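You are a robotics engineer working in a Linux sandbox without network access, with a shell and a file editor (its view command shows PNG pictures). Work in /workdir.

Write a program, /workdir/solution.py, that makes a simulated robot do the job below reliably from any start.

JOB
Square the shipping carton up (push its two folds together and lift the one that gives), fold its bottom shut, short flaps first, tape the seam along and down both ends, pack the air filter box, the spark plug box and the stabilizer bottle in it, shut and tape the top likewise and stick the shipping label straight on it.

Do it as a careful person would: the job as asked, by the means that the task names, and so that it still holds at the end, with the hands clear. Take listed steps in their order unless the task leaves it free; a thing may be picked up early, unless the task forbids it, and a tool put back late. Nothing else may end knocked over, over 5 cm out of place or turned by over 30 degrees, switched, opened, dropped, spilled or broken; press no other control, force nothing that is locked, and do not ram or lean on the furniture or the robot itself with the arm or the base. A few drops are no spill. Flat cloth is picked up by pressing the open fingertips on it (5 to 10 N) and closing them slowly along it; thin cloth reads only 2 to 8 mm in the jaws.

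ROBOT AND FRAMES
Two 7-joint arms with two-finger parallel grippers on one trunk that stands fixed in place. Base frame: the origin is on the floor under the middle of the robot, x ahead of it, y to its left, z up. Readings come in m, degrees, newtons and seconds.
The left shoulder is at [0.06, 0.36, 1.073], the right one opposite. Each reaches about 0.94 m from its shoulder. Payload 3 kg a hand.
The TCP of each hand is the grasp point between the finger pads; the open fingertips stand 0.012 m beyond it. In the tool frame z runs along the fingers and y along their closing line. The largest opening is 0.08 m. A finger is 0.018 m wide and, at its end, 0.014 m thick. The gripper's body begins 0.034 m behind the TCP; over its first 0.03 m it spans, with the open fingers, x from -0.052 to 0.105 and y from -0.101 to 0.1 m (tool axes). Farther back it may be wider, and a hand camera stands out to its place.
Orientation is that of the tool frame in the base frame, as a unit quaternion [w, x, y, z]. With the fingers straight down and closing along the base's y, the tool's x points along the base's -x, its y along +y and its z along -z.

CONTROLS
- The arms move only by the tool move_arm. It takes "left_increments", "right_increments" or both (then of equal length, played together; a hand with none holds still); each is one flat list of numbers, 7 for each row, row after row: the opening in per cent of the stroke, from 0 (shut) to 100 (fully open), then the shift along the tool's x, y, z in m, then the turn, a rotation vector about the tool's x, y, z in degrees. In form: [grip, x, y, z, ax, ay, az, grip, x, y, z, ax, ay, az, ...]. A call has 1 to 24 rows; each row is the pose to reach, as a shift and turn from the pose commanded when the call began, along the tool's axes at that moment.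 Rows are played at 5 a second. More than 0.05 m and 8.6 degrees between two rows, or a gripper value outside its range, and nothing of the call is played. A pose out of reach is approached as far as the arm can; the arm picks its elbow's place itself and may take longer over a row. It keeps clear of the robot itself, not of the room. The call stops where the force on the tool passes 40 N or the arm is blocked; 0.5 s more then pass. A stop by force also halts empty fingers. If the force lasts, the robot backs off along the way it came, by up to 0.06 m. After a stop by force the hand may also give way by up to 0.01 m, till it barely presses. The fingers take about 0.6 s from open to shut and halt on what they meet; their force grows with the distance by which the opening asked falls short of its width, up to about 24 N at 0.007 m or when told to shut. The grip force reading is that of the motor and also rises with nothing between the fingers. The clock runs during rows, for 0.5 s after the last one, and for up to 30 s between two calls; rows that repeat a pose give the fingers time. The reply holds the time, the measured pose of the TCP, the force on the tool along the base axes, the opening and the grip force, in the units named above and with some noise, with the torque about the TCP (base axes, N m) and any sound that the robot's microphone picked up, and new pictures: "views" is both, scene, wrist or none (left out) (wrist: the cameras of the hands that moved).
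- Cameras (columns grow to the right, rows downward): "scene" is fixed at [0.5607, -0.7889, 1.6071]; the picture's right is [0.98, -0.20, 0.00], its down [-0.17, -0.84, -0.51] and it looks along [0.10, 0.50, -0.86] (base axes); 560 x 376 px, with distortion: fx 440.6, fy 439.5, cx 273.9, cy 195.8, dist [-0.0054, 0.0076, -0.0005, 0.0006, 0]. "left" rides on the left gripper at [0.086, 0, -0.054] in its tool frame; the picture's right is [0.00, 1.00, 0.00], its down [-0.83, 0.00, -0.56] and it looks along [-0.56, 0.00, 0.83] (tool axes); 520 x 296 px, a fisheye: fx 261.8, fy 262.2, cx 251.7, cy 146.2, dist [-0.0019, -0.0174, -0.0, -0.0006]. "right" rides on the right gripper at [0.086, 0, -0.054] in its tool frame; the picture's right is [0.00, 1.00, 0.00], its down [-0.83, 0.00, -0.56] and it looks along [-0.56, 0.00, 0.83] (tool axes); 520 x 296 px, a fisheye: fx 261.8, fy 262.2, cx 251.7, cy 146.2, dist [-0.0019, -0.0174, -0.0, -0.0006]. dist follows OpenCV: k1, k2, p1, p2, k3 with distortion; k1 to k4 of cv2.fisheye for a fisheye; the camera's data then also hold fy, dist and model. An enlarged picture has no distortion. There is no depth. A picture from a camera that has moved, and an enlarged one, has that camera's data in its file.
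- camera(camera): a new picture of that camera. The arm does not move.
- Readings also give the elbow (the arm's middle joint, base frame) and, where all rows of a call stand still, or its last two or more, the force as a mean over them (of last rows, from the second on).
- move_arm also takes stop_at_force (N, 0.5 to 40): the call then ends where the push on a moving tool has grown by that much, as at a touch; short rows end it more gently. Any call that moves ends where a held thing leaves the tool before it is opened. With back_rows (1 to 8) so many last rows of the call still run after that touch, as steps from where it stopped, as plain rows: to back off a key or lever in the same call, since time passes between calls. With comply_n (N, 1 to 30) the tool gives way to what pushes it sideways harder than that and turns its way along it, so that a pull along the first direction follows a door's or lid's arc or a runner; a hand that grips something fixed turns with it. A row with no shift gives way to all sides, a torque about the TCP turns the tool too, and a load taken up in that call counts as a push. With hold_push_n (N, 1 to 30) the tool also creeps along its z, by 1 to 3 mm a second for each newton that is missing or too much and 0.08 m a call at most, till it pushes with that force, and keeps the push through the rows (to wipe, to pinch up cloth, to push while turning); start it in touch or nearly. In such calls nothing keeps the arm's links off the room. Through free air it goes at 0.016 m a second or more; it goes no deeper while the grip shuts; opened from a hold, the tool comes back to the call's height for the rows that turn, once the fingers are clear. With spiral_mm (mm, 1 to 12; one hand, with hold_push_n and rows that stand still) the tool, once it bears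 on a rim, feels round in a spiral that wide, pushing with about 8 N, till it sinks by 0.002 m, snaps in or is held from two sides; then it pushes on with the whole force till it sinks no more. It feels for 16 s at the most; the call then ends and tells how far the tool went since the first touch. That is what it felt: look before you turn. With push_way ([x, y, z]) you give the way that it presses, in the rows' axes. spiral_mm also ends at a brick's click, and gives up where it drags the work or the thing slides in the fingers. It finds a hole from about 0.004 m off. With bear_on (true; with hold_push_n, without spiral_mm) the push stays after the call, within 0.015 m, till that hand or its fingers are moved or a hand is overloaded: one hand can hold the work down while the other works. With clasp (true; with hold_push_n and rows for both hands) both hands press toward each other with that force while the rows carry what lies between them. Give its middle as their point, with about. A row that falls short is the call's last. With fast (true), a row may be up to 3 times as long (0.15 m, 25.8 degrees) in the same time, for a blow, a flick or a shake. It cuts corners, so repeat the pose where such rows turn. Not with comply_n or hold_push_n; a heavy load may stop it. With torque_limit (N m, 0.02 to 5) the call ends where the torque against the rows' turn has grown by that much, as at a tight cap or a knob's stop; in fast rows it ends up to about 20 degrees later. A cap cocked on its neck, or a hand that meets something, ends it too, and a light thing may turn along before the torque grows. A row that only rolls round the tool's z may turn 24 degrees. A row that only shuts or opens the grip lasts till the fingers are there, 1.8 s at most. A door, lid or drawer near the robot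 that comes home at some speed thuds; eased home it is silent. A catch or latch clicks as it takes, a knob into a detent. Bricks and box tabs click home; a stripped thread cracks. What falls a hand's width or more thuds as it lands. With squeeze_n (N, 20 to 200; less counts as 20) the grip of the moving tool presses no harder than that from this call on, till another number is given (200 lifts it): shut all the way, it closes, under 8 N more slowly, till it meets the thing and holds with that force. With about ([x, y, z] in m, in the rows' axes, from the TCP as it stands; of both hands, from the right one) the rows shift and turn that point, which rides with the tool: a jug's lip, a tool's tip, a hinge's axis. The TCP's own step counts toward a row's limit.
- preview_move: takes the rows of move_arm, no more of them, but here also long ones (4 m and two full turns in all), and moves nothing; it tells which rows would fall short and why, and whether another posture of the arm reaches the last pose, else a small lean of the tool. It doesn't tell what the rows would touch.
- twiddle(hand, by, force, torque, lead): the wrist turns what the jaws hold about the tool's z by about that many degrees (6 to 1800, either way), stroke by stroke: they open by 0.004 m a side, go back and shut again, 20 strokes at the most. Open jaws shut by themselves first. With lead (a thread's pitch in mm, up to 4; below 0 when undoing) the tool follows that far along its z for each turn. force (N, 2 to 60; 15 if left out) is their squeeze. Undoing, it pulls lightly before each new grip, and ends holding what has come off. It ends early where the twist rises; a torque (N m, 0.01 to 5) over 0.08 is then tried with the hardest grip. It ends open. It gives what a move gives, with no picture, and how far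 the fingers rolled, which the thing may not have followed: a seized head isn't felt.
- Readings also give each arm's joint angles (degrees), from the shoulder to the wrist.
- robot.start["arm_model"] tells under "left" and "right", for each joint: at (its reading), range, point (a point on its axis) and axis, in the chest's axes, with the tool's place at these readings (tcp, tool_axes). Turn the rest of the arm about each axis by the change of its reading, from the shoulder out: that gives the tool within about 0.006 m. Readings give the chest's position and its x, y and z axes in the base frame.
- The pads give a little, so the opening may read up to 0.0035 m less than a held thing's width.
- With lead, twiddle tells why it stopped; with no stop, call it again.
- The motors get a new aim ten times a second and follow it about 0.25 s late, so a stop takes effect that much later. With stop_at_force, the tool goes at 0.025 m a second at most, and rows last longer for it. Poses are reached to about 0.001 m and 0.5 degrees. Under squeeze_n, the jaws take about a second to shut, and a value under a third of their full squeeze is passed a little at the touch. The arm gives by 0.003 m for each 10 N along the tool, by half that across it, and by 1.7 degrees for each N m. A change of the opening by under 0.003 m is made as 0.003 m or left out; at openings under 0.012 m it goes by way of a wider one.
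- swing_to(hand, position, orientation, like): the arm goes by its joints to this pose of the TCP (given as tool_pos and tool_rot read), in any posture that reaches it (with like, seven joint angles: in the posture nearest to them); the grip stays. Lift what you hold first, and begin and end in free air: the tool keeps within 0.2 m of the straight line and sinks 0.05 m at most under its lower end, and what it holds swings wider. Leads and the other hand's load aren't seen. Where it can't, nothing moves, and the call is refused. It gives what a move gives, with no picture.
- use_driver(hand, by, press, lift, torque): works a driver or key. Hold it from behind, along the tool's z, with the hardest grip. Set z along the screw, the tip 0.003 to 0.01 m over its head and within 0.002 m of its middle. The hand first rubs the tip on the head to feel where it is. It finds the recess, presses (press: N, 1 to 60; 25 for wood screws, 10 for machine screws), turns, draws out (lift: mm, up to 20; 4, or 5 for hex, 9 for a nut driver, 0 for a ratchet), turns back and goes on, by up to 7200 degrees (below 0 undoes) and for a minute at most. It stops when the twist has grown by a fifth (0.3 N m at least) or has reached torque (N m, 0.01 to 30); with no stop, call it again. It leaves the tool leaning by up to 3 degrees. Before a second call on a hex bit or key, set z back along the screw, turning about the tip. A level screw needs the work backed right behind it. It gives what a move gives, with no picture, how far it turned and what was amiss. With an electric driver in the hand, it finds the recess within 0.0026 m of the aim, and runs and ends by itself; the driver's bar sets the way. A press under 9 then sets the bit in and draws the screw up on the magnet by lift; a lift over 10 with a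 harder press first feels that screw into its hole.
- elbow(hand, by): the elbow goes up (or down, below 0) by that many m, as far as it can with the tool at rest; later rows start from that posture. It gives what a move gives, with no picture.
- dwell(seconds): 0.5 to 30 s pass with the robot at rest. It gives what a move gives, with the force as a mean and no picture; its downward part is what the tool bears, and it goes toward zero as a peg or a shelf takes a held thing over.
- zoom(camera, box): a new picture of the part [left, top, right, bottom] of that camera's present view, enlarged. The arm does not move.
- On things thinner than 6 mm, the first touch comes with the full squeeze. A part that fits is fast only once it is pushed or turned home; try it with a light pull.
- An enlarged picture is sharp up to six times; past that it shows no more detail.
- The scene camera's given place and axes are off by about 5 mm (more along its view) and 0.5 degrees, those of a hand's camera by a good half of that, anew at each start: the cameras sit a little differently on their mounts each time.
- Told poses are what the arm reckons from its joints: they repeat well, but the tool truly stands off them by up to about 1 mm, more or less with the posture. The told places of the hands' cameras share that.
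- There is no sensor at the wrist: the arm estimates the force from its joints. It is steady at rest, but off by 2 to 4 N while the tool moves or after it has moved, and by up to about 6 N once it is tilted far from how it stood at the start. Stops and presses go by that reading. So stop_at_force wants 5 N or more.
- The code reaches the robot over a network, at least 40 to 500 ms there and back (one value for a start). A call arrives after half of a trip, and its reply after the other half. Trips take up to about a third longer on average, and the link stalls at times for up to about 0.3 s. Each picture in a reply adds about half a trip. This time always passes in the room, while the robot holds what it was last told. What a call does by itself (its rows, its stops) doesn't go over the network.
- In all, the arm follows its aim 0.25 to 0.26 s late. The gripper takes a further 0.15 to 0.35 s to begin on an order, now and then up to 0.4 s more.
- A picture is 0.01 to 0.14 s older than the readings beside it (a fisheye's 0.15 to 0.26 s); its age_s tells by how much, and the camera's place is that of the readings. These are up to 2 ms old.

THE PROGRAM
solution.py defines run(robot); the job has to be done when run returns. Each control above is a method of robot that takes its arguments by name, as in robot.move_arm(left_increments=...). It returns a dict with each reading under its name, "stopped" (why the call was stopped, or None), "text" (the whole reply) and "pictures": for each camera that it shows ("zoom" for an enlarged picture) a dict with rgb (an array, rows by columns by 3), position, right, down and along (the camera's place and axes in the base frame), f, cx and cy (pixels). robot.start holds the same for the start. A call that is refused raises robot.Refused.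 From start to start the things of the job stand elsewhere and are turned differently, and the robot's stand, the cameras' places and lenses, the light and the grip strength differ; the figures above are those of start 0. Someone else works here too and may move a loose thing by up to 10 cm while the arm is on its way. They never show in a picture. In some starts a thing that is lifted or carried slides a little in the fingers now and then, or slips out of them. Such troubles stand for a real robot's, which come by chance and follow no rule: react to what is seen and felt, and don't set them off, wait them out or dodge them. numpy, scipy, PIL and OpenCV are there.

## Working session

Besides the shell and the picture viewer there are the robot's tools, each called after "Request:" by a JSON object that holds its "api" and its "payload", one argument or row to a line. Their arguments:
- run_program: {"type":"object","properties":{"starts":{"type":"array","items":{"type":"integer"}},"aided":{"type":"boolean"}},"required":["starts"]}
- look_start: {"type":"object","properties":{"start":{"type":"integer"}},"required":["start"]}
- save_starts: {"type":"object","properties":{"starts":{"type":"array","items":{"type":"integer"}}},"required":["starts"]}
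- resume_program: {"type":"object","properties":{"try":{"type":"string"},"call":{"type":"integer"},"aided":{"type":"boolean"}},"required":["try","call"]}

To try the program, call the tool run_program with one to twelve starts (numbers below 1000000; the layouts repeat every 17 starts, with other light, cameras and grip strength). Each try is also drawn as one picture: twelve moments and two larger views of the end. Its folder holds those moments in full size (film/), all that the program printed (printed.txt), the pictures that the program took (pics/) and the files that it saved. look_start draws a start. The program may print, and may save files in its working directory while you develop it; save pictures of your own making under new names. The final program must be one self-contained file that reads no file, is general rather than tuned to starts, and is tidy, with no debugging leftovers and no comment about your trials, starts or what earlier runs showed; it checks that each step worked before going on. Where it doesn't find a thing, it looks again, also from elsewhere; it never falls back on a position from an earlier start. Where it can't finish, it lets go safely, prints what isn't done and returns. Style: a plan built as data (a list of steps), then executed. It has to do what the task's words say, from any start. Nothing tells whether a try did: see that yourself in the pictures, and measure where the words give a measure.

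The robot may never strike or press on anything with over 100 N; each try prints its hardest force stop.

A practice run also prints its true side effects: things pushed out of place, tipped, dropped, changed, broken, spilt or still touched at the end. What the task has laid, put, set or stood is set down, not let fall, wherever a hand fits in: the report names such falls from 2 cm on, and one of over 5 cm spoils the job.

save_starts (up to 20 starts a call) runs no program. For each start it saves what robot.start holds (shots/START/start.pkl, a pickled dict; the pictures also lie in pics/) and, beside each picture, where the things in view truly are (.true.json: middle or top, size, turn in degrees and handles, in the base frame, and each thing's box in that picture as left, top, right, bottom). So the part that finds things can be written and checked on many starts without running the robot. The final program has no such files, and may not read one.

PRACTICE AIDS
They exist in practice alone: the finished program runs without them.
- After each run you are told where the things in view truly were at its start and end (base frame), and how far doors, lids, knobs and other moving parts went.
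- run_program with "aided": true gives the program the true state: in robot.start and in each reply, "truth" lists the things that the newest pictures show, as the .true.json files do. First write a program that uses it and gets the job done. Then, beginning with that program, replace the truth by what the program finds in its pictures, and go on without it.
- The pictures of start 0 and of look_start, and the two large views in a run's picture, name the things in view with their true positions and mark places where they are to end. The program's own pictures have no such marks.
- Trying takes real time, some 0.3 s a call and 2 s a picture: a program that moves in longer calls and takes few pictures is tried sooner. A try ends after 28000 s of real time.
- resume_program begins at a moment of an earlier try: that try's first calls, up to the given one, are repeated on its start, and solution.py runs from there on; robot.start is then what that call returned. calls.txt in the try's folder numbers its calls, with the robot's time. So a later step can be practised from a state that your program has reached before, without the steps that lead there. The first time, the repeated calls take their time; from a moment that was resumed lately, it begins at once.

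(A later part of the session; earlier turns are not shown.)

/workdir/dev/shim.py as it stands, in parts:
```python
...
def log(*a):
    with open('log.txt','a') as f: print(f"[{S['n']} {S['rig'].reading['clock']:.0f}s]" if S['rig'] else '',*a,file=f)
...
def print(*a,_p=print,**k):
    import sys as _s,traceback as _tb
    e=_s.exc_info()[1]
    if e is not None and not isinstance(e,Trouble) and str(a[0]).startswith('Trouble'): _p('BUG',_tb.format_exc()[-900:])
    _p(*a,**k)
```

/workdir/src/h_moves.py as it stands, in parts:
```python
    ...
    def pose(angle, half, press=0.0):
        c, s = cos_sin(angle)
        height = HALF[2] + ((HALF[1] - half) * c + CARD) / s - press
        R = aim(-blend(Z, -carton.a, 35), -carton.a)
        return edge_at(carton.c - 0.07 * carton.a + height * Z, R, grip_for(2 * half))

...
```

View /workdir/v/a.png

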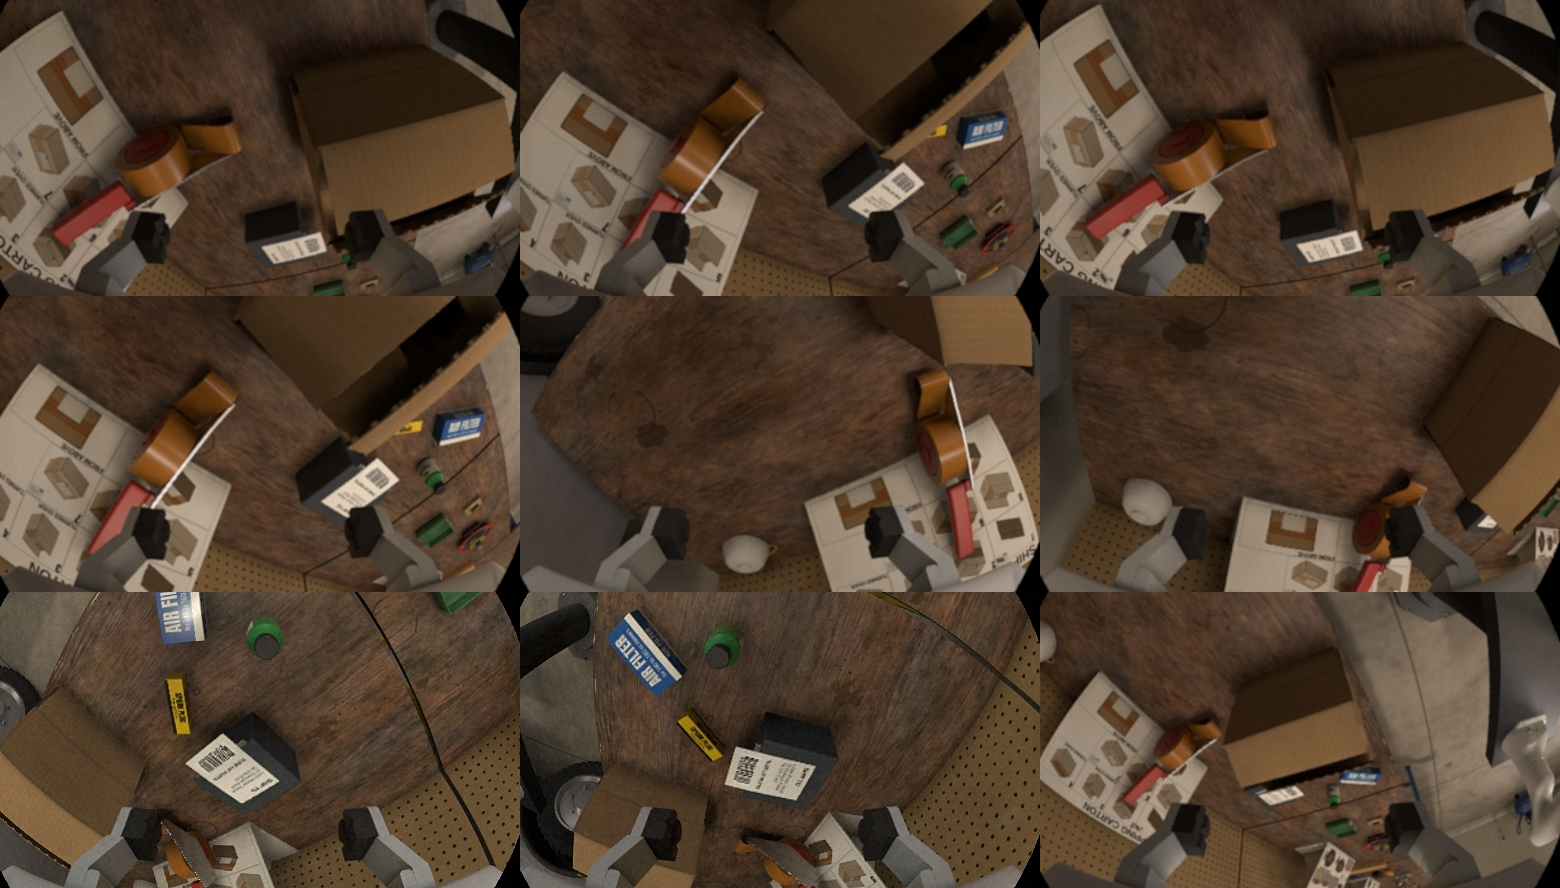

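```bash
cd /workdir && cat > dev/tb.sh <<'E'
#!/bin/bash
# tb.sh RUN : troubles and stops only
for d in /workdir/runs/$1*; do echo "## $(basename $d) $(tail -1 $d/trace.txt | cut -d' ' -f1,2) $(tail -1 $d/printed.txt | cut -c1-50)"; awk '/== /{s=$4; next} /TROUBLE|STOP|thud/{print "s" s, $0}' $d/log.txt | sed -E 's/  +/ /g; s/\(the readings are from after the stop\)//; s/; the commanded pose[^[]*/ /; s/stopped in row//; s/the force on the tool//; s/array//g' | grep -v "stopped short" | head -${2:-8} | cut -c1-150; done
E
chmod +x dev/tb.sh; awk '/== 2 /{f=1} /== 3 /{f=0} f' runs/093_start38/log.txt | cut -c1-150; python3 - <<'E'
import pickle,numpy as np
st=pickle.load(open('/workdir/runs/093_start38/state02.pkl','rb')); print(st['carton']['c'],st['places'][2]['c'],st['places'][2]['M'][:,0])
E
awk '/== 16 /{f=1} /== 17 /{f=0} f' runs/093_start41/log.txt | cut -c1-150;  awk '$1>=446 && $1<=456' runs/093_start38/trace.txt | cut -d'|' -f1,2
```

```text
[55 155s] == 2 lay the flat carton straight  cpu43
[64 180s]    look [0.71] 0.71 1 c[ 0.6202 -0.2731  0.746 ] a[ 0.21 -0.98  0.  ] yaw-78.0 u[-1.  -0.2  0. ] skew2 fl[0. 0. 0. 0.] 
[64 180s]    TROUBLE could not lay the flat carton straight
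[64 180s]    recover
[68 185s]    look [0.71] 0.71 1 c[ 0.621  -0.2731  0.7462] a[ 0.21 -0.98  0.  ] yaw-77.7 u[-1.  -0.2  0. ] skew2 fl[0. 0. 0. 0.] 
[76 203s]    look [0.74] 0.74 1 c[ 0.6104 -0.2607  0.7465] a[ 0.09 -1.    0.  ] yaw-84.6 u[-1.  -0.1  0. ] skew2 fl[0. 0. 0. 0.] 
[ 0.73070724 -0.42963258  0.74591746] [ 0.61       -0.26        0.74591746] [ 0.08715574 -0.9961947   0.        ]
[300 794s] == 16 pack the stabilizer bottle  cpu76
[300 794s]    take right stabilizer bottle
[302 800s]    confirm True 1.17 moved[0.  0.9 0. ] stabilizer bottle c[0.7113 0.1508 0.7795] yaw20
[305 807s]    TROUBLE the stabilizer bottle is not between the jaws
[305 807s]    recover
[318 834s]    sought  stabilizer bottle c[0.7167 0.221  0.7795] yaw3
[322 842s]    look [0.75] 0.75 1 c[ 0.6562 -0.2133  0.7922] a[1.   0.01 0.  ] yaw0.6 u[0. 0. 1.] skew90 fl[-45. -49. -48. -49.] 
[322 842s]    take left stabilizer bottle
[324 849s]    confirm True 1.09 moved[2.  0.5 0. ] stabilizer bottle c[0.7187 0.2215 0.7795] yaw3
[328 858s]    taken gap 24.6 19.6
[334 868s]    sought  stabilizer bottle c[0.6359 0.1251 0.7795] yaw3
[334 868s]    take right stabilizer bottle
[339 882s]    confirm True 1.16 moved[-0.1  0.4  0. ] stabilizer bottle c[0.6358 0.1254 0.7795] yaw3
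[343 891s]    taken gap 24.6 19.3
[349 906s]    sought PACKED stabilizer bottle c[ 0.6638 -0.2173  0.7861] yaw13
446 1179.4 came | l [ 0.6989 -0.0603  1.0288] F[ 0 -1  2] g80.0/0 q[38 44 -7 60  4 74 28] 
447 1185.6 move | l [ 0.7189 -0.0448  0.9209] F[ 0 -1  1] g32.1/0 q[  21   40   10   94  -32   17 -101] 
448 1190.9 move | l [ 0.7374 -0.0299  0.8227] F[ 1 -1 -1] g32.1/0 q[  62   73  -51   92  -23  -33 -202] 
449 1194.1 move | l [ 0.785  -0.051   0.8236] F[ 0 -2  0] g32.1/0 q[  53   76  -48   73  -35  -24 -191] 
450 1197.3 move | l [ 0.7853 -0.0513  0.8326] F[ 1 -1 -1] g0.4/28 q[  53   75  -48   73  -37  -24 -191] 
451 1203.2 move | l [ 0.6919 -0.0101  0.9244] F[ 1 -2  0] g0.4/28 q[  69   53  -53  111  -29  -33 -208] 
452 1206.2 move | l [0.6492 0.0153 1.1002] F[ 1 -1 -2] g0.4/28 q[  83   24  -67  118  -63  -19 -193] 
453 1208.9 swin | l [ 0.5758 -0.1606  1.1001] F[ 0 -2 -1] g0.4/28 q[  84   25  -37   99  -56   39 -173] 
454 1211.5 move | l [ 0.6333 -0.2171  0.9446] F[0 0 0] g0.4/28 q[  73   51  -32   80  -52   33 -167] 
455 1217.1 move | l [ 0.6132 -0.2188  0.8677] F[1 0 1] g0.4/27 q[  66   54  -21   78  -41   33 -177] 
456 1219.1 move | l [ 0.6155 -0.2193  0.869 ] F[-1  0  0] g8.8/0 q[  65   54  -20   78  -41   33 -178] 
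```

Request:
{"api": "run_program", "payload": {
  "starts": [44,45,46,47,48,49,50,51]
}}

```text
start 44: the program ran to its end; ended at 1482 s after 601 calls; force stops 0; side effects: none; picture: runs/094_start44/film.png
truly, at the start (base frame, m): shipping carton middle [0.71, -0.28, 0.742], turned -90.0 degrees; air filter box middle [0.805, 0.106, 0.756], turned 30.0 degrees; shipping carton inside top [0.665, -0.28, 0.818], turned -90.0 degrees; spark plug box middle [0.739, -0.017, 0.753], turned -20.0 degrees; stabilizer bottle middle [0.67, 0.096, 0.779], turned -91.0 degrees; shipping label middle [0.85, -0.025, 0.815], turned -90.0 degrees; shipping carton front bottom flap middle [0.621, -0.28, 0.742], turned to 0.0 degrees (shut 90.0, open 0.0); shipping carton back bottom flap middle [0.621, -0.43, 0.751], turned to 0.0 degrees (shut 90.0, open 0.0); shipping carton left bottom flap middle [0.625, -0.245, 0.748], turned to 0.0 degrees (shut 90.0, open 0.0); label feeder middle [0.876, -0.025, 0.777], turned -90.0 degrees; shipping carton right bottom flap middle [0.625, -0.465, 0.744], turned to -0.0 degrees (shut 90.0, open 0.0); pawl block middle [0.69, 0.465, 0.748], turned -90.0 degrees; scrap tray middle [0.83, 0.435, 0.755], turned -90.0 degrees; shipping carton left wall middle [0.71, -0.245, 0.748], turned to 2.0 degrees (shut 90.0, open 0.0)
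truly, at the end (base frame, m): shipping carton middle [0.657, -0.134, 0.792], turned 0.0 degrees; air filter box middle [0.769, 0.039, 0.792], turned 2.0 degrees; shipping carton inside top [0.658, -0.21, 0.748], turned 0.0 degrees; spark plug box middle [0.586, 0.1, 0.753], turned -65.0 degrees; stabilizer bottle middle [0.636, 0.15, 0.779], turned -95.0 degrees; shipping label middle [0.85, -0.025, 0.815], turned -90.0 degrees; shipping carton front top flap middle [0.657, -0.106, 0.87], turned to -46.0 degrees (shut 90.0, open 0.0); shipping carton back top flap middle [0.664, -0.315, 0.869], turned to -47.4 degrees (shut 90.0, open 0.0); shipping carton left top flap middle [0.522, -0.212, 0.866], turned to -44.7 degrees (shut 90.0, open 0.0); shipping carton back wall middle [0.664, -0.287, 0.792], turned to 92.5 degrees (shut 90.0, open 0.0); shipping carton left wall middle [0.549, -0.211, 0.792], turned to 87.5 degrees (shut 90.0, open 0.0); shipping carton right top flap middle [0.8, -0.209, 0.866], turned to -45.7 degrees (shut 90.0, open 0.0); shipping carton left bottom flap middle [0.587, -0.209, 0.746], turned to 89.9 degrees (shut 90.0, open 0.0); shipping carton front bottom flap middle [0.658, -0.172, 0.742], turned to 90.2 degrees (shut 90.0, open 0.0); shipping carton back bottom flap middle [0.664, -0.249, 0.742], turned to 90.2 degrees (shut 90.0, open 0.0); shipping carton right wall middle [0.773, -0.21, 0.792], turned to 87.5 degrees (shut 90.0, open 0.0)
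truly, parts that move: shipping carton front bottom flap turns from 90 (shut) to 0 (open) degrees: 0 at the start, -0.9 to 90.3 on the way, 90.2 at the end; shipping carton back bottom flap turns from 90 (shut) to 0 (open) degrees: 0 at the start, 0 to 90.3 on the way, 90.2 at the end; shipping carton left bottom flap turns from 90 (shut) to 0 (open) degrees: 0 at the start, 0 to 138.7 on the way, 89.9 at the end; shipping carton right bottom flap turns from 90 (shut) to 0 (open) degrees: -0 at the start, -0 to 143.3 on the way, 89.9 at the end; shipping carton left wall turns from 90 (shut) to 0 (open) degrees: 2 at the start, 2 to 135 on the way, 87.5 at the end; shipping carton back wall turns from 90 (shut) to 0 (open) degrees: 178 at the start, 45 to 178 on the way, 92.5 at the end; shipping carton right wall turns from 90 (shut) to 0 (open) degrees: 2 at the start, 2 to 135 on the way, 87.5 at the end; shipping carton back top flap turns from 90 (shut) to 0 (open) degrees: 0 at the start, -87.8 to 1.6 on the way, -47.4 at the end
Trouble with 'tape the bottom seam': the right arm stopped short (stopped in row 11 (right hand): the held thing left the tool; the commanded pose is now the measured one)
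Trouble with 'pack the air filter box': the air filter box cannot be taken up
Trouble with 'pack the air filter box': the air filter box is not where it was
Trouble with 'pack the air filter box': the air filter box is not where it was
Trouble with 'pack the air filter box': the air filter box is not where it was
Trouble with 'pack the air filter box': the air filter box is not where it was
Not done: pack the air filter box; pack the spark plug box; pack the stabilizer bottle; raise the long top flaps; turn the carton to fold the short top flaps; fold the short top flaps in; turn the carton to fold the long top flaps; fold the long top flaps over them; tape the top seam; lay the label on the top; press the label down; put the tape gun back; take the hands away

start 45: the program ran to its end; ended at 1009 s after 399 calls; force stops 0; side effects: none; picture: runs/094_start45/film.png
truly, at the start (base frame, m): shipping carton middle [0.765, -0.272, 0.742], turned -90.0 degrees; air filter box middle [0.619, -0.006, 0.756], turned -98.0 degrees; shipping carton inside top [0.72, -0.272, 0.818], turned -90.0 degrees; spark plug box middle [0.728, 0.009, 0.753], turned 105.0 degrees; stabilizer bottle middle [0.73, 0.1, 0.779], turned -145.0 degrees; shipping label middle [0.852, 0.109, 0.815], turned -62.0 degrees; shipping carton back bottom flap middle [0.676, -0.422, 0.751], turned to 0.0 degrees (shut 90.0, open 0.0); shipping carton front bottom flap middle [0.676, -0.272, 0.742], turned to 0.0 degrees (shut 90.0, open 0.0); shipping carton left bottom flap middle [0.679, -0.237, 0.748], turned to 0.0 degrees (shut 90.0, open 0.0); shipping carton back wall middle [0.765, -0.422, 0.751], turned to 178.0 degrees (shut 90.0, open 0.0); shipping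 carton left wall middle [0.764, -0.237, 0.748], turned to 2.0 degrees (shut 90.0, open 0.0); label feeder middle [0.875, 0.121, 0.777], turned -62.0 degrees; shipping carton back top flap middle [0.854, -0.421, 0.751], turned to 0.0 degrees (shut 90.0, open 0.0)
truly, at the end (base frame, m): shipping carton middle [0.818, -0.281, 0.748], turned 16.0 degrees; air filter box middle [0.637, 0.126, 0.756], turned -97.0 degrees; shipping carton inside top [0.833, -0.333, 0.819], turned 16.0 degrees; spark plug box middle [0.791, -0.245, 0.768], turned 120.0 degrees; stabilizer bottle middle [0.769, 0.057, 0.761], turned 173.0 degrees; shipping label middle [0.852, 0.109, 0.815], turned -62.0 degrees; shipping carton back wall middle [0.826, -0.298, 0.9], turned to 91.3 degrees (shut 90.0, open 0.0); shipping carton back top flap middle [0.804, -0.221, 0.931], turned to -32.9 degrees (shut 90.0, open 0.0); shipping carton left wall middle [0.715, -0.321, 0.824], turned to 88.7 degrees (shut 90.0, open 0.0); shipping carton left bottom flap middle [0.764, -0.355, 0.818], turned to 89.8 degrees (shut 90.0, open 0.0); shipping carton back bottom flap middle [0.839, -0.342, 0.856], turned to 90.1 degrees (shut 90.0, open 0.0); shipping carton left top flap middle [0.668, -0.259, 0.833], turned to -45.2 degrees (shut 90.0, open 0.0); shipping carton front bottom flap middle [0.833, -0.334, 0.78], turned to 90.1 degrees (shut 90.0, open 0.0); shipping carton right bottom flap middle [0.906, -0.314, 0.819], turned to 89.8 degrees (shut 90.0, open 0.0); label feeder middle [0.875, 0.121, 0.777], turned -62.0 degrees; shipping carton right wall middle [0.929, -0.258, 0.824], turned to 88.7 degrees (shut 90.0, open 0.0)
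truly, parts that move: shipping carton back bottom flap turns from 90 (shut) to 0 (open) degrees: 0 at the start, 0 to 90.3 on the way, 90.1 at the end; shipping carton front bottom flap turns from 90 (shut) to 0 (open) degrees: 0 at the start, -0.8 to 90.3 on the way, 90.1 at the end; shipping carton left bottom flap turns from 90 (shut) to 0 (open) degrees: 0 at the start, 0 to 141.2 on the way, 89.8 at the end; shipping carton back wall turns from 90 (shut) to 0 (open) degrees: 178 at the start, 45 to 178 on the way, 91.3 at the end; shipping carton left wall turns from 90 (shut) to 0 (open) degrees: 2 at the start, 2 to 135 on the way, 88.7 at the end; shipping carton back top flap turns from 90 (shut) to 0 (open) degrees: 0 at the start, -88.1 to 1.5 on the way, -32.9 at the end; shipping carton left top flap turns from 90 (shut) to 0 (open) degrees: 0 at the start, -84.7 to 0 on the way, -45.2 at the end; shipping carton front top flap turns from 90 (shut) to 0 (open) degrees: 0 at the start, -87.1 to 1.2 on the way, -15.8 at the end
Trouble with 'lay the flat carton straight': could not lay the flat carton straight
Trouble with 'pack the air filter box': something is in the way
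Trouble with 'pack the air filter box': the carton is not clearly seen
Trouble with 'pack the air filter box': the carton is not clearly seen
Trouble with 'pack the air filter box': the carton is not clearly seen
Trouble with 'pack the air filter box': the carton is not clearly seen
Not done: pack the air filter box; pack the spark plug box; pack the stabilizer bottle; raise the long top flaps; turn the carton to fold the short top flaps; fold the short top flaps in; turn the carton to fold the long top flaps; fold the long top flaps over them; tape the top seam; lay the label on the top; press the label down; put the tape gun back; take the hands away

start 46: the program ran to its end; ended at 1167 s after 463 calls; force stops 0; side effects: none; picture: runs/094_start46/film.png
truly, at the start (base frame, m): shipping carton middle [0.656, -0.22, 0.742], turned -93.0 degrees; air filter box middle [0.631, 0.018, 0.756], turned 40.0 degrees; shipping carton inside top [0.611, -0.218, 0.818], turned -93.0 degrees; spark plug box middle [0.736, 0.009, 0.753], turned 86.0 degrees; stabilizer bottle middle [0.81, 0.176, 0.779], turned -146.0 degrees; shipping label middle [0.83, 0.041, 0.815], turned -90.0 degrees; shipping carton back wall middle [0.648, -0.37, 0.751], turned to 178.0 degrees (shut 90.0, open 0.0); shipping carton back bottom flap middle [0.56, -0.365, 0.751], turned to 0.0 degrees (shut 90.0, open 0.0); shipping carton right bottom flap middle [0.562, -0.401, 0.744], turned to -0.0 degrees (shut 90.0, open 0.0); shipping carton right wall middle [0.646, -0.405, 0.744], turned to 2.0 degrees (shut 90.0, open 0.0); shipping carton back top flap middle [0.737, -0.374, 0.751], turned to 0.0 degrees (shut 90.0, open 0.0); shipping carton front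 bottom flap middle [0.567, -0.216, 0.742], turned to 0.0 degrees (shut 90.0, open 0.0); shipping carton right top flap middle [0.731, -0.409, 0.744], turned to -0.0 degrees (shut 90.0, open 0.0); shipping carton left bottom flap middle [0.573, -0.181, 0.748], turned to 0.0 degrees (shut 90.0, open 0.0); shipping carton left wall middle [0.658, -0.185, 0.748], turned to 2.0 degrees (shut 90.0, open 0.0); shipping carton front top flap middle [0.744, -0.225, 0.742], turned to 0.0 degrees (shut 90.0, open 0.0)
truly, at the end (base frame, m): shipping carton middle [0.637, -0.144, 0.792], turned 6.0 degrees; shipping label middle [0.644, -0.185, 0.845], turned -84.0 degrees; pawl block middle [0.69, 0.515, 0.748], turned -90.0 degrees
truly, parts that move: shipping carton back wall turns from 90 (shut) to 0 (open) degrees: 178 at the start, 45 to 178 on the way, 91.4 at the end; shipping carton back bottom flap turns from 90 (shut) to 0 (open) degrees: 0 at the start, 0 to 90.3 on the way, 90 at the end; shipping carton right bottom flap turns from 90 (shut) to 0 (open) degrees: -0 at the start, -0 to 142.6 on the way, 89.7 at the end; shipping carton right wall turns from 90 (shut) to 0 (open) degrees: 2 at the start, 2 to 135 on the way, 88.6 at the end; shipping carton back top flap turns from 90 (shut) to 0 (open) degrees: 0 at the start, -88.5 to 90.3 on the way, 90.2 at the end; shipping carton front bottom flap turns from 90 (shut) to 0 (open) degrees: 0 at the start, -0.2 to 90.3 on the way, 90 at the end; shipping carton right top flap turns from 90 (shut) to 0 (open) degrees: -0 at the start, -84.9 to 144.7 on the way, 90 at the end; shipping carton left bottom flap turns from 90 (shut) to 0 (open) degrees: 0 at the start, 0 to 142.3 on the way, 89.7 at the end
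Trouble with 'clear a place to work': the spark plug box is not where it was
Done.

start 47: the program ran to its end; ended at 1314 s after 509 calls; force stops 1, the hardest at 40 N; side effects: none; picture: runs/094_start47/film.png
truly, at the start (base frame, m): air filter box middle [0.641, 0.086, 0.756], turned 139.0 degrees; shipping carton inside top [0.688, -0.18, 0.818], turned -116.0 degrees; spark plug box middle [0.743, 0.154, 0.753], turned 82.0 degrees; stabilizer bottle middle [0.605, 0.204, 0.779], turned 166.0 degrees; shipping label middle [0.903, 0.078, 0.815], turned -116.0 degrees; shipping carton back bottom flap middle [0.583, -0.296, 0.751], turned to 0.0 degrees (shut 90.0, open 0.0); shipping carton right bottom flap middle [0.572, -0.329, 0.744], turned to -0.0 degrees (shut 90.0, open 0.0); shipping carton back wall middle [0.663, -0.335, 0.751], turned to 178.0 degrees (shut 90.0, open 0.0); shipping carton front bottom flap middle [0.649, -0.161, 0.742], turned to 0.0 degrees (shut 90.0, open 0.0); shipping carton back top flap middle [0.743, -0.373, 0.751], turned to 0.0 degrees (shut 90.0, open 0.0); shipping carton left bottom flap middle [0.667, -0.131, 0.748], turned to 0.0 degrees (shut 90.0, open 0.0); shipping carton left wall middle [0.744, -0.168, 0.748], turned to 2.0 degrees (shut 90.0, open 0.0); shipping carton front top flap middle [0.809, -0.238, 0.742], turned to 0.0 degrees (shut 90.0, open 0.0)
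truly, at the end (base frame, m): shipping carton middle [0.593, -0.128, 0.792], turned 10.0 degrees; shipping label middle [0.599, -0.169, 0.845], turned -79.0 degrees
truly, parts that move: shipping carton back bottom flap turns from 90 (shut) to 0 (open) degrees: 0 at the start, 0 to 90.3 on the way, 90 at the end; shipping carton right bottom flap turns from 90 (shut) to 0 (open) degrees: -0 at the start, -0 to 144.1 on the way, 89.7 at the end; shipping carton back wall turns from 90 (shut) to 0 (open) degrees: 178 at the start, 45 to 178 on the way, 90.6 at the end; shipping carton front bottom flap turns from 90 (shut) to 0 (open) degrees: 0 at the start, -0.6 to 90.3 on the way, 90 at the end; shipping carton back top flap turns from 90 (shut) to 0 (open) degrees: 0 at the start, -88.5 to 90.3 on the way, 90.2 at the end; shipping carton left bottom flap turns from 90 (shut) to 0 (open) degrees: 0 at the start, 0 to 139.8 on the way, 89.7 at the end; shipping carton left wall turns from 90 (shut) to 0 (open) degrees: 2 at the start, 2 to 135 on the way, 89.4 at the end; shipping carton front top flap turns from 90 (shut) to 0 (open) degrees: 0 at the start, -86.9 to 90.3 on the way, 90.3 at the end
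Trouble with 'lay the flat carton straight': could not lay the flat carton straight
Trouble with 'tape the bottom seam': the right arm stopped short (stopped in row 9 (right hand): the held thing left the tool; the commanded pose is now the measured one)
Trouble with 'press the label down': the right arm stopped short (stopped in row 23 (right hand): the force on the tool passed its limit at 40 N (the readings are from after the stop); the commanded pose is now the measured one)
Done.

start 48: the program ran to its end; ended at 1937 s after 769 calls; force stops 0; side effects: pk label is still touched; picture: runs/094_start48/film.png
truly, at the start (base frame, m): shipping carton middle [0.665, -0.193, 0.742], turned -93.0 degrees; air filter box middle [0.626, 0.103, 0.756], turned 55.0 degrees; shipping carton inside top [0.62, -0.191, 0.818], turned -93.0 degrees; spark plug box middle [0.751, 0.05, 0.753], turned 20.0 degrees; stabilizer bottle middle [0.834, 0.151, 0.779], turned 73.0 degrees; shipping label middle [0.865, 0.033, 0.815], turned -108.0 degrees; shipping carton back bottom flap middle [0.569, -0.338, 0.751], turned to 0.0 degrees (shut 90.0, open 0.0); shipping carton right bottom flap middle [0.571, -0.373, 0.744], turned to -0.0 degrees (shut 90.0, open 0.0); shipping carton back wall middle [0.657, -0.343, 0.751], turned to 178.0 degrees (shut 90.0, open 0.0); shipping carton right wall middle [0.655, -0.378, 0.744], turned to 2.0 degrees (shut 90.0, open 0.0); shipping carton front bottom flap middle [0.576, -0.188, 0.742], turned to 0.0 degrees (shut 90.0, open 0.0); shipping carton left bottom flap middle [0.582, -0.154, 0.748], turned to 0.0 degrees (shut 90.0, open 0.0); shipping carton back top flap middle [0.746, -0.347, 0.751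], turned to 0.0 degrees (shut 90.0, open 0.0); shipping carton left wall middle [0.666, -0.158, 0.748], turned to 2.0 degrees (shut 90.0, open 0.0); shipping carton right top flap middle [0.74, -0.382, 0.744], turned to -0.0 degrees (shut 90.0, open 0.0); shipping carton front top flap middle [0.753, -0.197, 0.742], turned to 0.0 degrees (shut 90.0, open 0.0)
truly, at the end (base frame, m): shipping carton middle [0.651, -0.143, 0.792], turned 3.0 degrees; shipping label middle [0.44, 0.002, 0.979], turned -160.0 degrees; shipping carton right top flap middle [0.73, -0.215, 0.839], turned to 90.0 degrees (shut 90.0, open 0.0); shipping carton back top flap middle [0.66, -0.258, 0.843], turned to 90.2 degrees (shut 90.0, open 0.0); shipping carton right wall middle [0.768, -0.213, 0.792], turned to 89.2 degrees (shut 90.0, open 0.0); shipping carton back wall middle [0.662, -0.296, 0.792], turned to 90.8 degrees (shut 90.0, open 0.0); red tape gun middle [0.797, -0.506, 0.769], turned 2.0 degrees; shipping carton front top flap middle [0.653, -0.181, 0.843], turned to 90.3 degrees (shut 90.0, open 0.0); shipping carton left top flap middle [0.583, -0.223, 0.839], turned to 90.0 degrees (shut 90.0, open 0.0); shipping carton left wall middle [0.545, -0.226, 0.792], turned to 89.2 degrees (shut 90.0, open 0.0); shipping carton back bottom flap middle [0.66, -0.258, 0.742], turned to 90.0 degrees (shut 90.0, open 0.0); carton leaflet middle [1.103, -0.222, 0.873], turned -93.0 degrees
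truly, parts that move: shipping carton back bottom flap turns from 90 (shut) to 0 (open) degrees: 0 at the start, 0 to 90.3 on the way, 90 at the end; shipping carton right bottom flap turns from 90 (shut) to 0 (open) degrees: -0 at the start, -0 to 142.9 on the way, 89.7 at the end; shipping carton back wall turns from 90 (shut) to 0 (open) degrees: 178 at the start, 45 to 178 on the way, 90.8 at the end; shipping carton right wall turns from 90 (shut) to 0 (open) degrees: 2 at the start, 2 to 135 on the way, 89.2 at the end; shipping carton front bottom flap turns from 90 (shut) to 0 (open) degrees: 0 at the start, -0.1 to 90.3 on the way, 90 at the end; shipping carton left bottom flap turns from 90 (shut) to 0 (open) degrees: 0 at the start, 0 to 140.8 on the way, 89.7 at the end; shipping carton back top flap turns from 90 (shut) to 0 (open) degrees: 0 at the start, -87 to 90.3 on the way, 90.2 at the end; shipping carton left wall turns from 90 (shut) to 0 (open) degrees: 2 at the start, 2 to 135 on the way, 89.2 at the end
Trouble with 'clear a place to work': the left arm stopped short (stopped in row 5 (left hand): the held thing left the tool; the commanded pose is now the measured one)
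Trouble with 'lay the label on the top': the label is not on the carton
Trouble with 'lay the label on the top': the label feeder is not to be seen
Trouble with 'lay the label on the top': the label feeder is not to be seen
Trouble with 'lay the label on the top': the label feeder is not to be seen
Trouble with 'lay the label on the top': the label feeder is not to be seen
Not done: lay the label on the top; press the label down; put the tape gun back; take the hands away

start 49: the program ran to its end; ended at 1283 s after 440 calls; force stops 0; side effects: none; picture: runs/094_start49/film.png
truly, at the start (base frame, m): shipping carton middle [0.678, -0.276, 0.742], turned -83.0 degrees; air filter box middle [0.661, -0.083, 0.756], turned 178.0 degrees; shipping carton inside top [0.633, -0.282, 0.818], turned -83.0 degrees; spark plug box middle [0.756, 0.087, 0.753], turned 1.0 degrees; stabilizer bottle middle [0.617, -0.006, 0.779], turned 87.0 degrees; shipping label middle [0.792, -0.081, 0.815], turned -84.0 degrees; shipping carton left bottom flap middle [0.589, -0.252, 0.748], turned to 0.0 degrees (shut 90.0, open 0.0); shipping carton front bottom flap middle [0.589, -0.287, 0.742], turned to 0.0 degrees (shut 90.0, open 0.0); shipping carton back bottom flap middle [0.608, -0.436, 0.751], turned to 0.0 degrees (shut 90.0, open 0.0); label feeder middle [0.817, -0.079, 0.777], turned -84.0 degrees; shipping carton left wall middle [0.673, -0.241, 0.748], turned to 2.0 degrees (shut 90.0, open 0.0); shipping carton right bottom flap middle [0.616, -0.47, 0.744], turned to -0.0 degrees (shut 90.0, open 0.0); shipping carton back wall middle [0.696, -0.425, 0.751], turned to 178.0 degrees (shut 90.0, open 0.0)
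truly, at the end (base frame, m): shipping carton middle [0.583, -0.222, 0.792], turned 12.0 degrees; shipping label middle [0.591, -0.262, 0.845], turned -78.0 degrees; shipping carton left top flap middle [0.529, -0.312, 0.839], turned to 90.0 degrees (shut 90.0, open 0.0); shipping carton back top flap middle [0.61, -0.334, 0.843], turned to 90.2 degrees (shut 90.0, open 0.0); shipping carton left wall middle [0.491, -0.321, 0.792], turned to 89.4 degrees (shut 90.0, open 0.0); shipping carton back wall middle [0.618, -0.372, 0.792], turned to 90.6 degrees (shut 90.0, open 0.0); pawl block middle [0.69, 0.465, 0.748], turned -90.0 degrees
truly, parts that move: shipping carton left bottom flap turns from 90 (shut) to 0 (open) degrees: 0 at the start, 0 to 142.1 on the way, 89.7 at the end; shipping carton front bottom flap turns from 90 (shut) to 0 (open) degrees: 0 at the start, -0.8 to 90.3 on the way, 90 at the end; shipping carton back bottom flap turns from 90 (shut) to 0 (open) degrees: 0 at the start, 0 to 90.3 on the way, 90 at the end; shipping carton left wall turns from 90 (shut) to 0 (open) degrees: 2 at the start, 2 to 134.9 on the way, 89.4 at the end; shipping carton right bottom flap turns from 90 (shut) to 0 (open) degrees: -0 at the start, -0 to 143 on the way, 89.7 at the end; shipping carton back wall turns from 90 (shut) to 0 (open) degrees: 178 at the start, 45.1 to 178 on the way, 90.6 at the end; shipping carton right wall turns from 90 (shut) to 0 (open) degrees: 2 at the start, 2 to 134.9 on the way, 89.4 at the end; shipping carton left top flap turns from 90 (shut) to 0 (open) degrees: 0 at the start, -83.8 to 141.1 on the way, 90 at the end
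Done.

start 50: the program ran to its end; ended at 1143 s after 462 calls; force stops 0; side effects: none; picture: runs/094_start50/film.png
truly, at the start (base frame, m): shipping carton middle [0.71, -0.23, 0.742], turned -90.0 degrees; air filter box middle [0.631, 0.077, 0.756], turned -9.0 degrees; shipping carton inside top [0.665, -0.23, 0.818], turned -90.0 degrees; spark plug box middle [0.626, -0.032, 0.753], turned -31.0 degrees; stabilizer bottle middle [0.76, 0.157, 0.779], turned -172.0 degrees; shipping label middle [0.85, 0.025, 0.815], turned -90.0 degrees; shipping carton back bottom flap middle [0.621, -0.38, 0.751], turned to 0.0 degrees (shut 90.0, open 0.0); shipping carton right bottom flap middle [0.625, -0.415, 0.744], turned to -0.0 degrees (shut 90.0, open 0.0); shipping carton back wall middle [0.71, -0.38, 0.751], turned to 178.0 degrees (shut 90.0, open 0.0); shipping carton right wall middle [0.71, -0.415, 0.744], turned to 2.0 degrees (shut 90.0, open 0.0); shipping carton front bottom flap middle [0.621, -0.23, 0.742], turned to 0.0 degrees (shut 90.0, open 0.0); shipping carton left bottom flap middle [0.625, -0.195, 0.748], turned to 0.0 degrees (shut 90.0, open 0.0); label feeder middle [0.876, 0.025, 0.777], turned -90.0 degrees; shipping carton left wall middle [0.71, -0.195, 0.748], turned to 2.0 degrees (shut 90.0, open 0.0); shipping carton back top flap middle [0.799, -0.38, 0.751], turned to 0.0 degrees (shut 90.0, open 0.0); shipping carton right top flap middle [0.795, -0.415, 0.744], turned to -0.0 degrees (shut 90.0, open 0.0)
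truly, at the end (base frame, m): shipping carton middle [0.674, -0.142, 0.792], turned -1.0 degrees; shipping label middle [0.674, -0.182, 0.845], turned -90.0 degrees; pawl block middle [0.69, 0.515, 0.748], turned -90.0 degrees
truly, parts that move: shipping carton back bottom flap turns from 90 (shut) to 0 (open) degrees: 0 at the start, -0.5 to 90.3 on the way, 90 at the end; shipping carton right bottom flap turns from 90 (shut) to 0 (open) degrees: -0 at the start, -0 to 141.9 on the way, 89.7 at the end; shipping carton back wall turns from 90 (shut) to 0 (open) degrees: 178 at the start, 45.1 to 178 on the way, 90.9 at the end; shipping carton right wall turns from 90 (shut) to 0 (open) degrees: 2 at the start, 2 to 134.9 on the way, 89.1 at the end; shipping carton front bottom flap turns from 90 (shut) to 0 (open) degrees: 0 at the start, -1.8 to 90.3 on the way, 90 at the end; shipping carton left bottom flap turns from 90 (shut) to 0 (open) degrees: 0 at the start, 0 to 141.3 on the way, 89.7 at the end; shipping carton left wall turns from 90 (shut) to 0 (open) degrees: 2 at the start, 2 to 134.9 on the way, 89.1 at the end; shipping carton back top flap turns from 90 (shut) to 0 (open) degrees: 0 at the start, -86.7 to 90.3 on the way, 90.2 at the end
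Trouble with 'pack the stabilizer bottle': the left arm stopped short (stopped in row 4 (left hand): the held thing left the tool; the commanded pose is now the measured one)
Done.

start 51: the program ran to its end; ended at 1253 s after 432 calls; force stops 0; side effects: none; picture: runs/094_start51/film.png
truly, at the start (base frame, m): shipping carton middle [0.63, -0.319, 0.742], turned -74.0 degrees; air filter box middle [0.607, -0.07, 0.756], turned -45.0 degrees; shipping carton inside top [0.587, -0.332, 0.818], turned -74.0 degrees; spark plug box middle [0.814, -0.211, 0.753], turned -126.0 degrees; stabilizer bottle middle [0.684, 0.096, 0.779], turned -14.0 degrees; shipping label middle [0.725, -0.084, 0.815], turned -94.0 degrees; label feeder middle [0.751, -0.086, 0.777], turned -94.0 degrees; shipping carton back bottom flap middle [0.586, -0.488, 0.751], turned to 0.0 degrees (shut 90.0, open 0.0); shipping carton front bottom flap middle [0.544, -0.344, 0.742], turned to 0.0 degrees (shut 90.0, open 0.0); shipping carton left bottom flap middle [0.538, -0.309, 0.748], turned to 0.0 degrees (shut 90.0, open 0.0); shipping carton back wall middle [0.671, -0.463, 0.751], turned to 178.0 degrees (shut 90.0, open 0.0); shipping carton right bottom flap middle [0.6, -0.521, 0.744], turned to -0.0 degrees (shut 90.0, open 0.0); shipping carton left wall middle [0.62, -0.286, 0.748], turned to 2.0 degrees (shut 90.0, open 0.0); shipping carton right wall middle [0.681, -0.497, 0.744], turned to 2.0 degrees (shut 90.0, open 0.0); shipping carton left top flap middle [0.702, -0.262, 0.748], turned to 0.0 degrees (shut 90.0, open 0.0); shipping carton back top flap middle [0.757, -0.439, 0.751], turned to 0.0 degrees (shut 90.0, open 0.0)
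truly, at the end (base frame, m): shipping carton middle [0.519, -0.199, 0.792], turned 34.0 degrees; shipping label middle [0.542, -0.235, 0.845], turned -56.0 degrees; shipping carton left top flap middle [0.502, -0.303, 0.839], turned to 90.0 degrees (shut 90.0, open 0.0); shipping carton left wall middle [0.471, -0.325, 0.792], turned to 89.2 degrees (shut 90.0, open 0.0); pawl block middle [0.69, 0.465, 0.748], turned -90.0 degrees; shipping carton back top flap middle [0.586, -0.293, 0.843], turned to 90.2 degrees (shut 90.0, open 0.0)
truly, parts that move: shipping carton back bottom flap turns from 90 (shut) to 0 (open) degrees: 0 at the start, -1.5 to 90.3 on the way, 90 at the end; shipping carton front bottom flap turns from 90 (shut) to 0 (open) degrees: 0 at the start, -2 to 90.3 on the way, 90 at the end; shipping carton left bottom flap turns from 90 (shut) to 0 (open) degrees: 0 at the start, 0 to 142 on the way, 89.7 at the end; shipping carton back wall turns from 90 (shut) to 0 (open) degrees: 178 at the start, 45 to 178 on the way, 90.8 at the end; shipping carton right bottom flap turns from 90 (shut) to 0 (open) degrees: -0 at the start, -0 to 141.1 on the way, 89.7 at the end; shipping carton left wall turns from 90 (shut) to 0 (open) degrees: 2 at the start, 2 to 135 on the way, 89.2 at the end; shipping carton right wall turns from 90 (shut) to 0 (open) degrees: 2 at the start, 2 to 135 on the way, 89.2 at the end; shipping carton left top flap turns from 90 (shut) to 0 (open) degrees: 0 at the start, -84.8 to 141.1 on the way, 90 at the end
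Done.
```

```bash
cd /workdir && ls runs | tail -12 && wc -l src/* && cat dev/tb.sh && bash dev/tb.sh 094 2>&1 | head -80
```

```text
093_start40
093_start41
093_start42
093_start43
094_start44
094_start45
094_start46
094_start47
094_start48
094_start49
094_start50
094_start51
   150 src/a_base.py
   384 src/c_arm.py
    89 src/d_carton.py
   265 src/f_sight.py
   177 src/g_things.py
   329 src/h_moves.py
    98 src/i_places.py
   196 src/j_bench.py
   620 src/k_job.py
  2308 total
#!/bin/bash
# tb.sh RUN : troubles and stops only
for d in /workdir/runs/$1*; do echo "## $(basename $d) $(tail -1 $d/trace.txt | cut -d' ' -f1,2) $(tail -1 $d/printed.txt | cut -c1-50)"; awk '/== /{s=$4; next} /TROUBLE|STOP|thud/{print "s" s, $0}' $d/log.txt | sed -E 's/  +/ /g; s/\(the readings are from after the stop\)//; s/; the commanded pose[^[]*/ /; s/stopped in row//; s/the force on the tool//; s/array//g' | grep -v "stopped short" | head -${2:-8} | cut -c1-150; done
## 094_start44 601 1481.0 Not done: pack the air filter box; pack the spark 
s8 [133 380s] ** heard: thud
s8 [133 380s] STOP  11 (right hand): the held thing left the tool [([-2., 3., 6.]), ([-0., -4., -0.])]
s14 [317 854s] STOP  5 (left hand):  changed by as much as was asked [([-1., 0., -0.]), ([ 1., -2., -2.])]
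s14 [373 978s] TROUBLE the air filter box is not to be seen
s14 [373 978s] TROUBLE the air filter box cannot be taken up
s14 [430 1104s] TROUBLE the air filter box is not to be seen
s14 [484 1222s] TROUBLE the air filter box is not to be seen
s14 [488 1234s] TROUBLE the air filter box is not where it was
## 094_start45 399 1008.0 Not done: pack the air filter box; pack the spark 
s2 [63 167s] TROUBLE could not lay the flat carton straight
s14 [277 735s] STOP  5 (left hand):  changed by as much as was asked [([1., 0., 4.]), ([-1., -0., -1.])]
s14 [290 762s] STOP  4 (left hand):  changed by as much as was asked [([2., 2., 1.]), ([-2., 0., -2.])]
s14 [323 836s] STOP  3 (right hand):  changed by as much as was asked [([-0., 0., -1.]), ([-1., 1., 3.])]
s14 [323 836s] TROUBLE something is in the way
s14 [351 903s] TROUBLE the carton is not clearly seen
s14 [363 929s] TROUBLE the carton is not clearly seen
s14 [375 955s] TROUBLE the carton is not clearly seen
## 094_start46 463 1166.5 Done.
s1 [19 74s] TROUBLE the spark plug box is not where it was
## 094_start47 509 1313.6 Done.
s2 [37 113s] TROUBLE could not lay the flat carton straight
s8 [171 460s] STOP  9 (right hand): the held thing left the tool [([ 2., 2., -1.]), ([0., 1., 0.])]
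s24 [493 1269s] STOP  23 (right hand):  passed its limit at 40 N  [([ 1., -1., 0.]), ([-1., 1., 1.])]
## 094_start48 769 1936.5 Not done: lay the label on the top; press the labe
s1 [23 86s] ** heard: thud
s1 [23 86s] STOP  5 (left hand): the held thing left the tool [([ 2., 2., -0.]), ([-1., 2., 2.])]
s16 [297 830s] STOP  9 (right hand):  changed by as much as was asked [([ 1., 1., -1.]), ([1., 1., 2.])]
s23 [442 1233s] TROUBLE the label is not on the carton
s23 [511 1375s] TROUBLE the label feeder is not to be seen
s23 [577 1515s] TROUBLE the label feeder is not to be seen
s23 [642 1655s] TROUBLE the label feeder is not to be seen
s23 [706 1793s] TROUBLE the label feeder is not to be seen
## 094_start49 440 1282.3 Done.
## 094_start50 462 1143.0 Done.
s16 [274 684s] STOP  4 (left hand): the held thing left the tool [([ 1., 1., -1.]), ([ 0., 1., -2.])]
## 094_start51 432 1253.0 Done.
```

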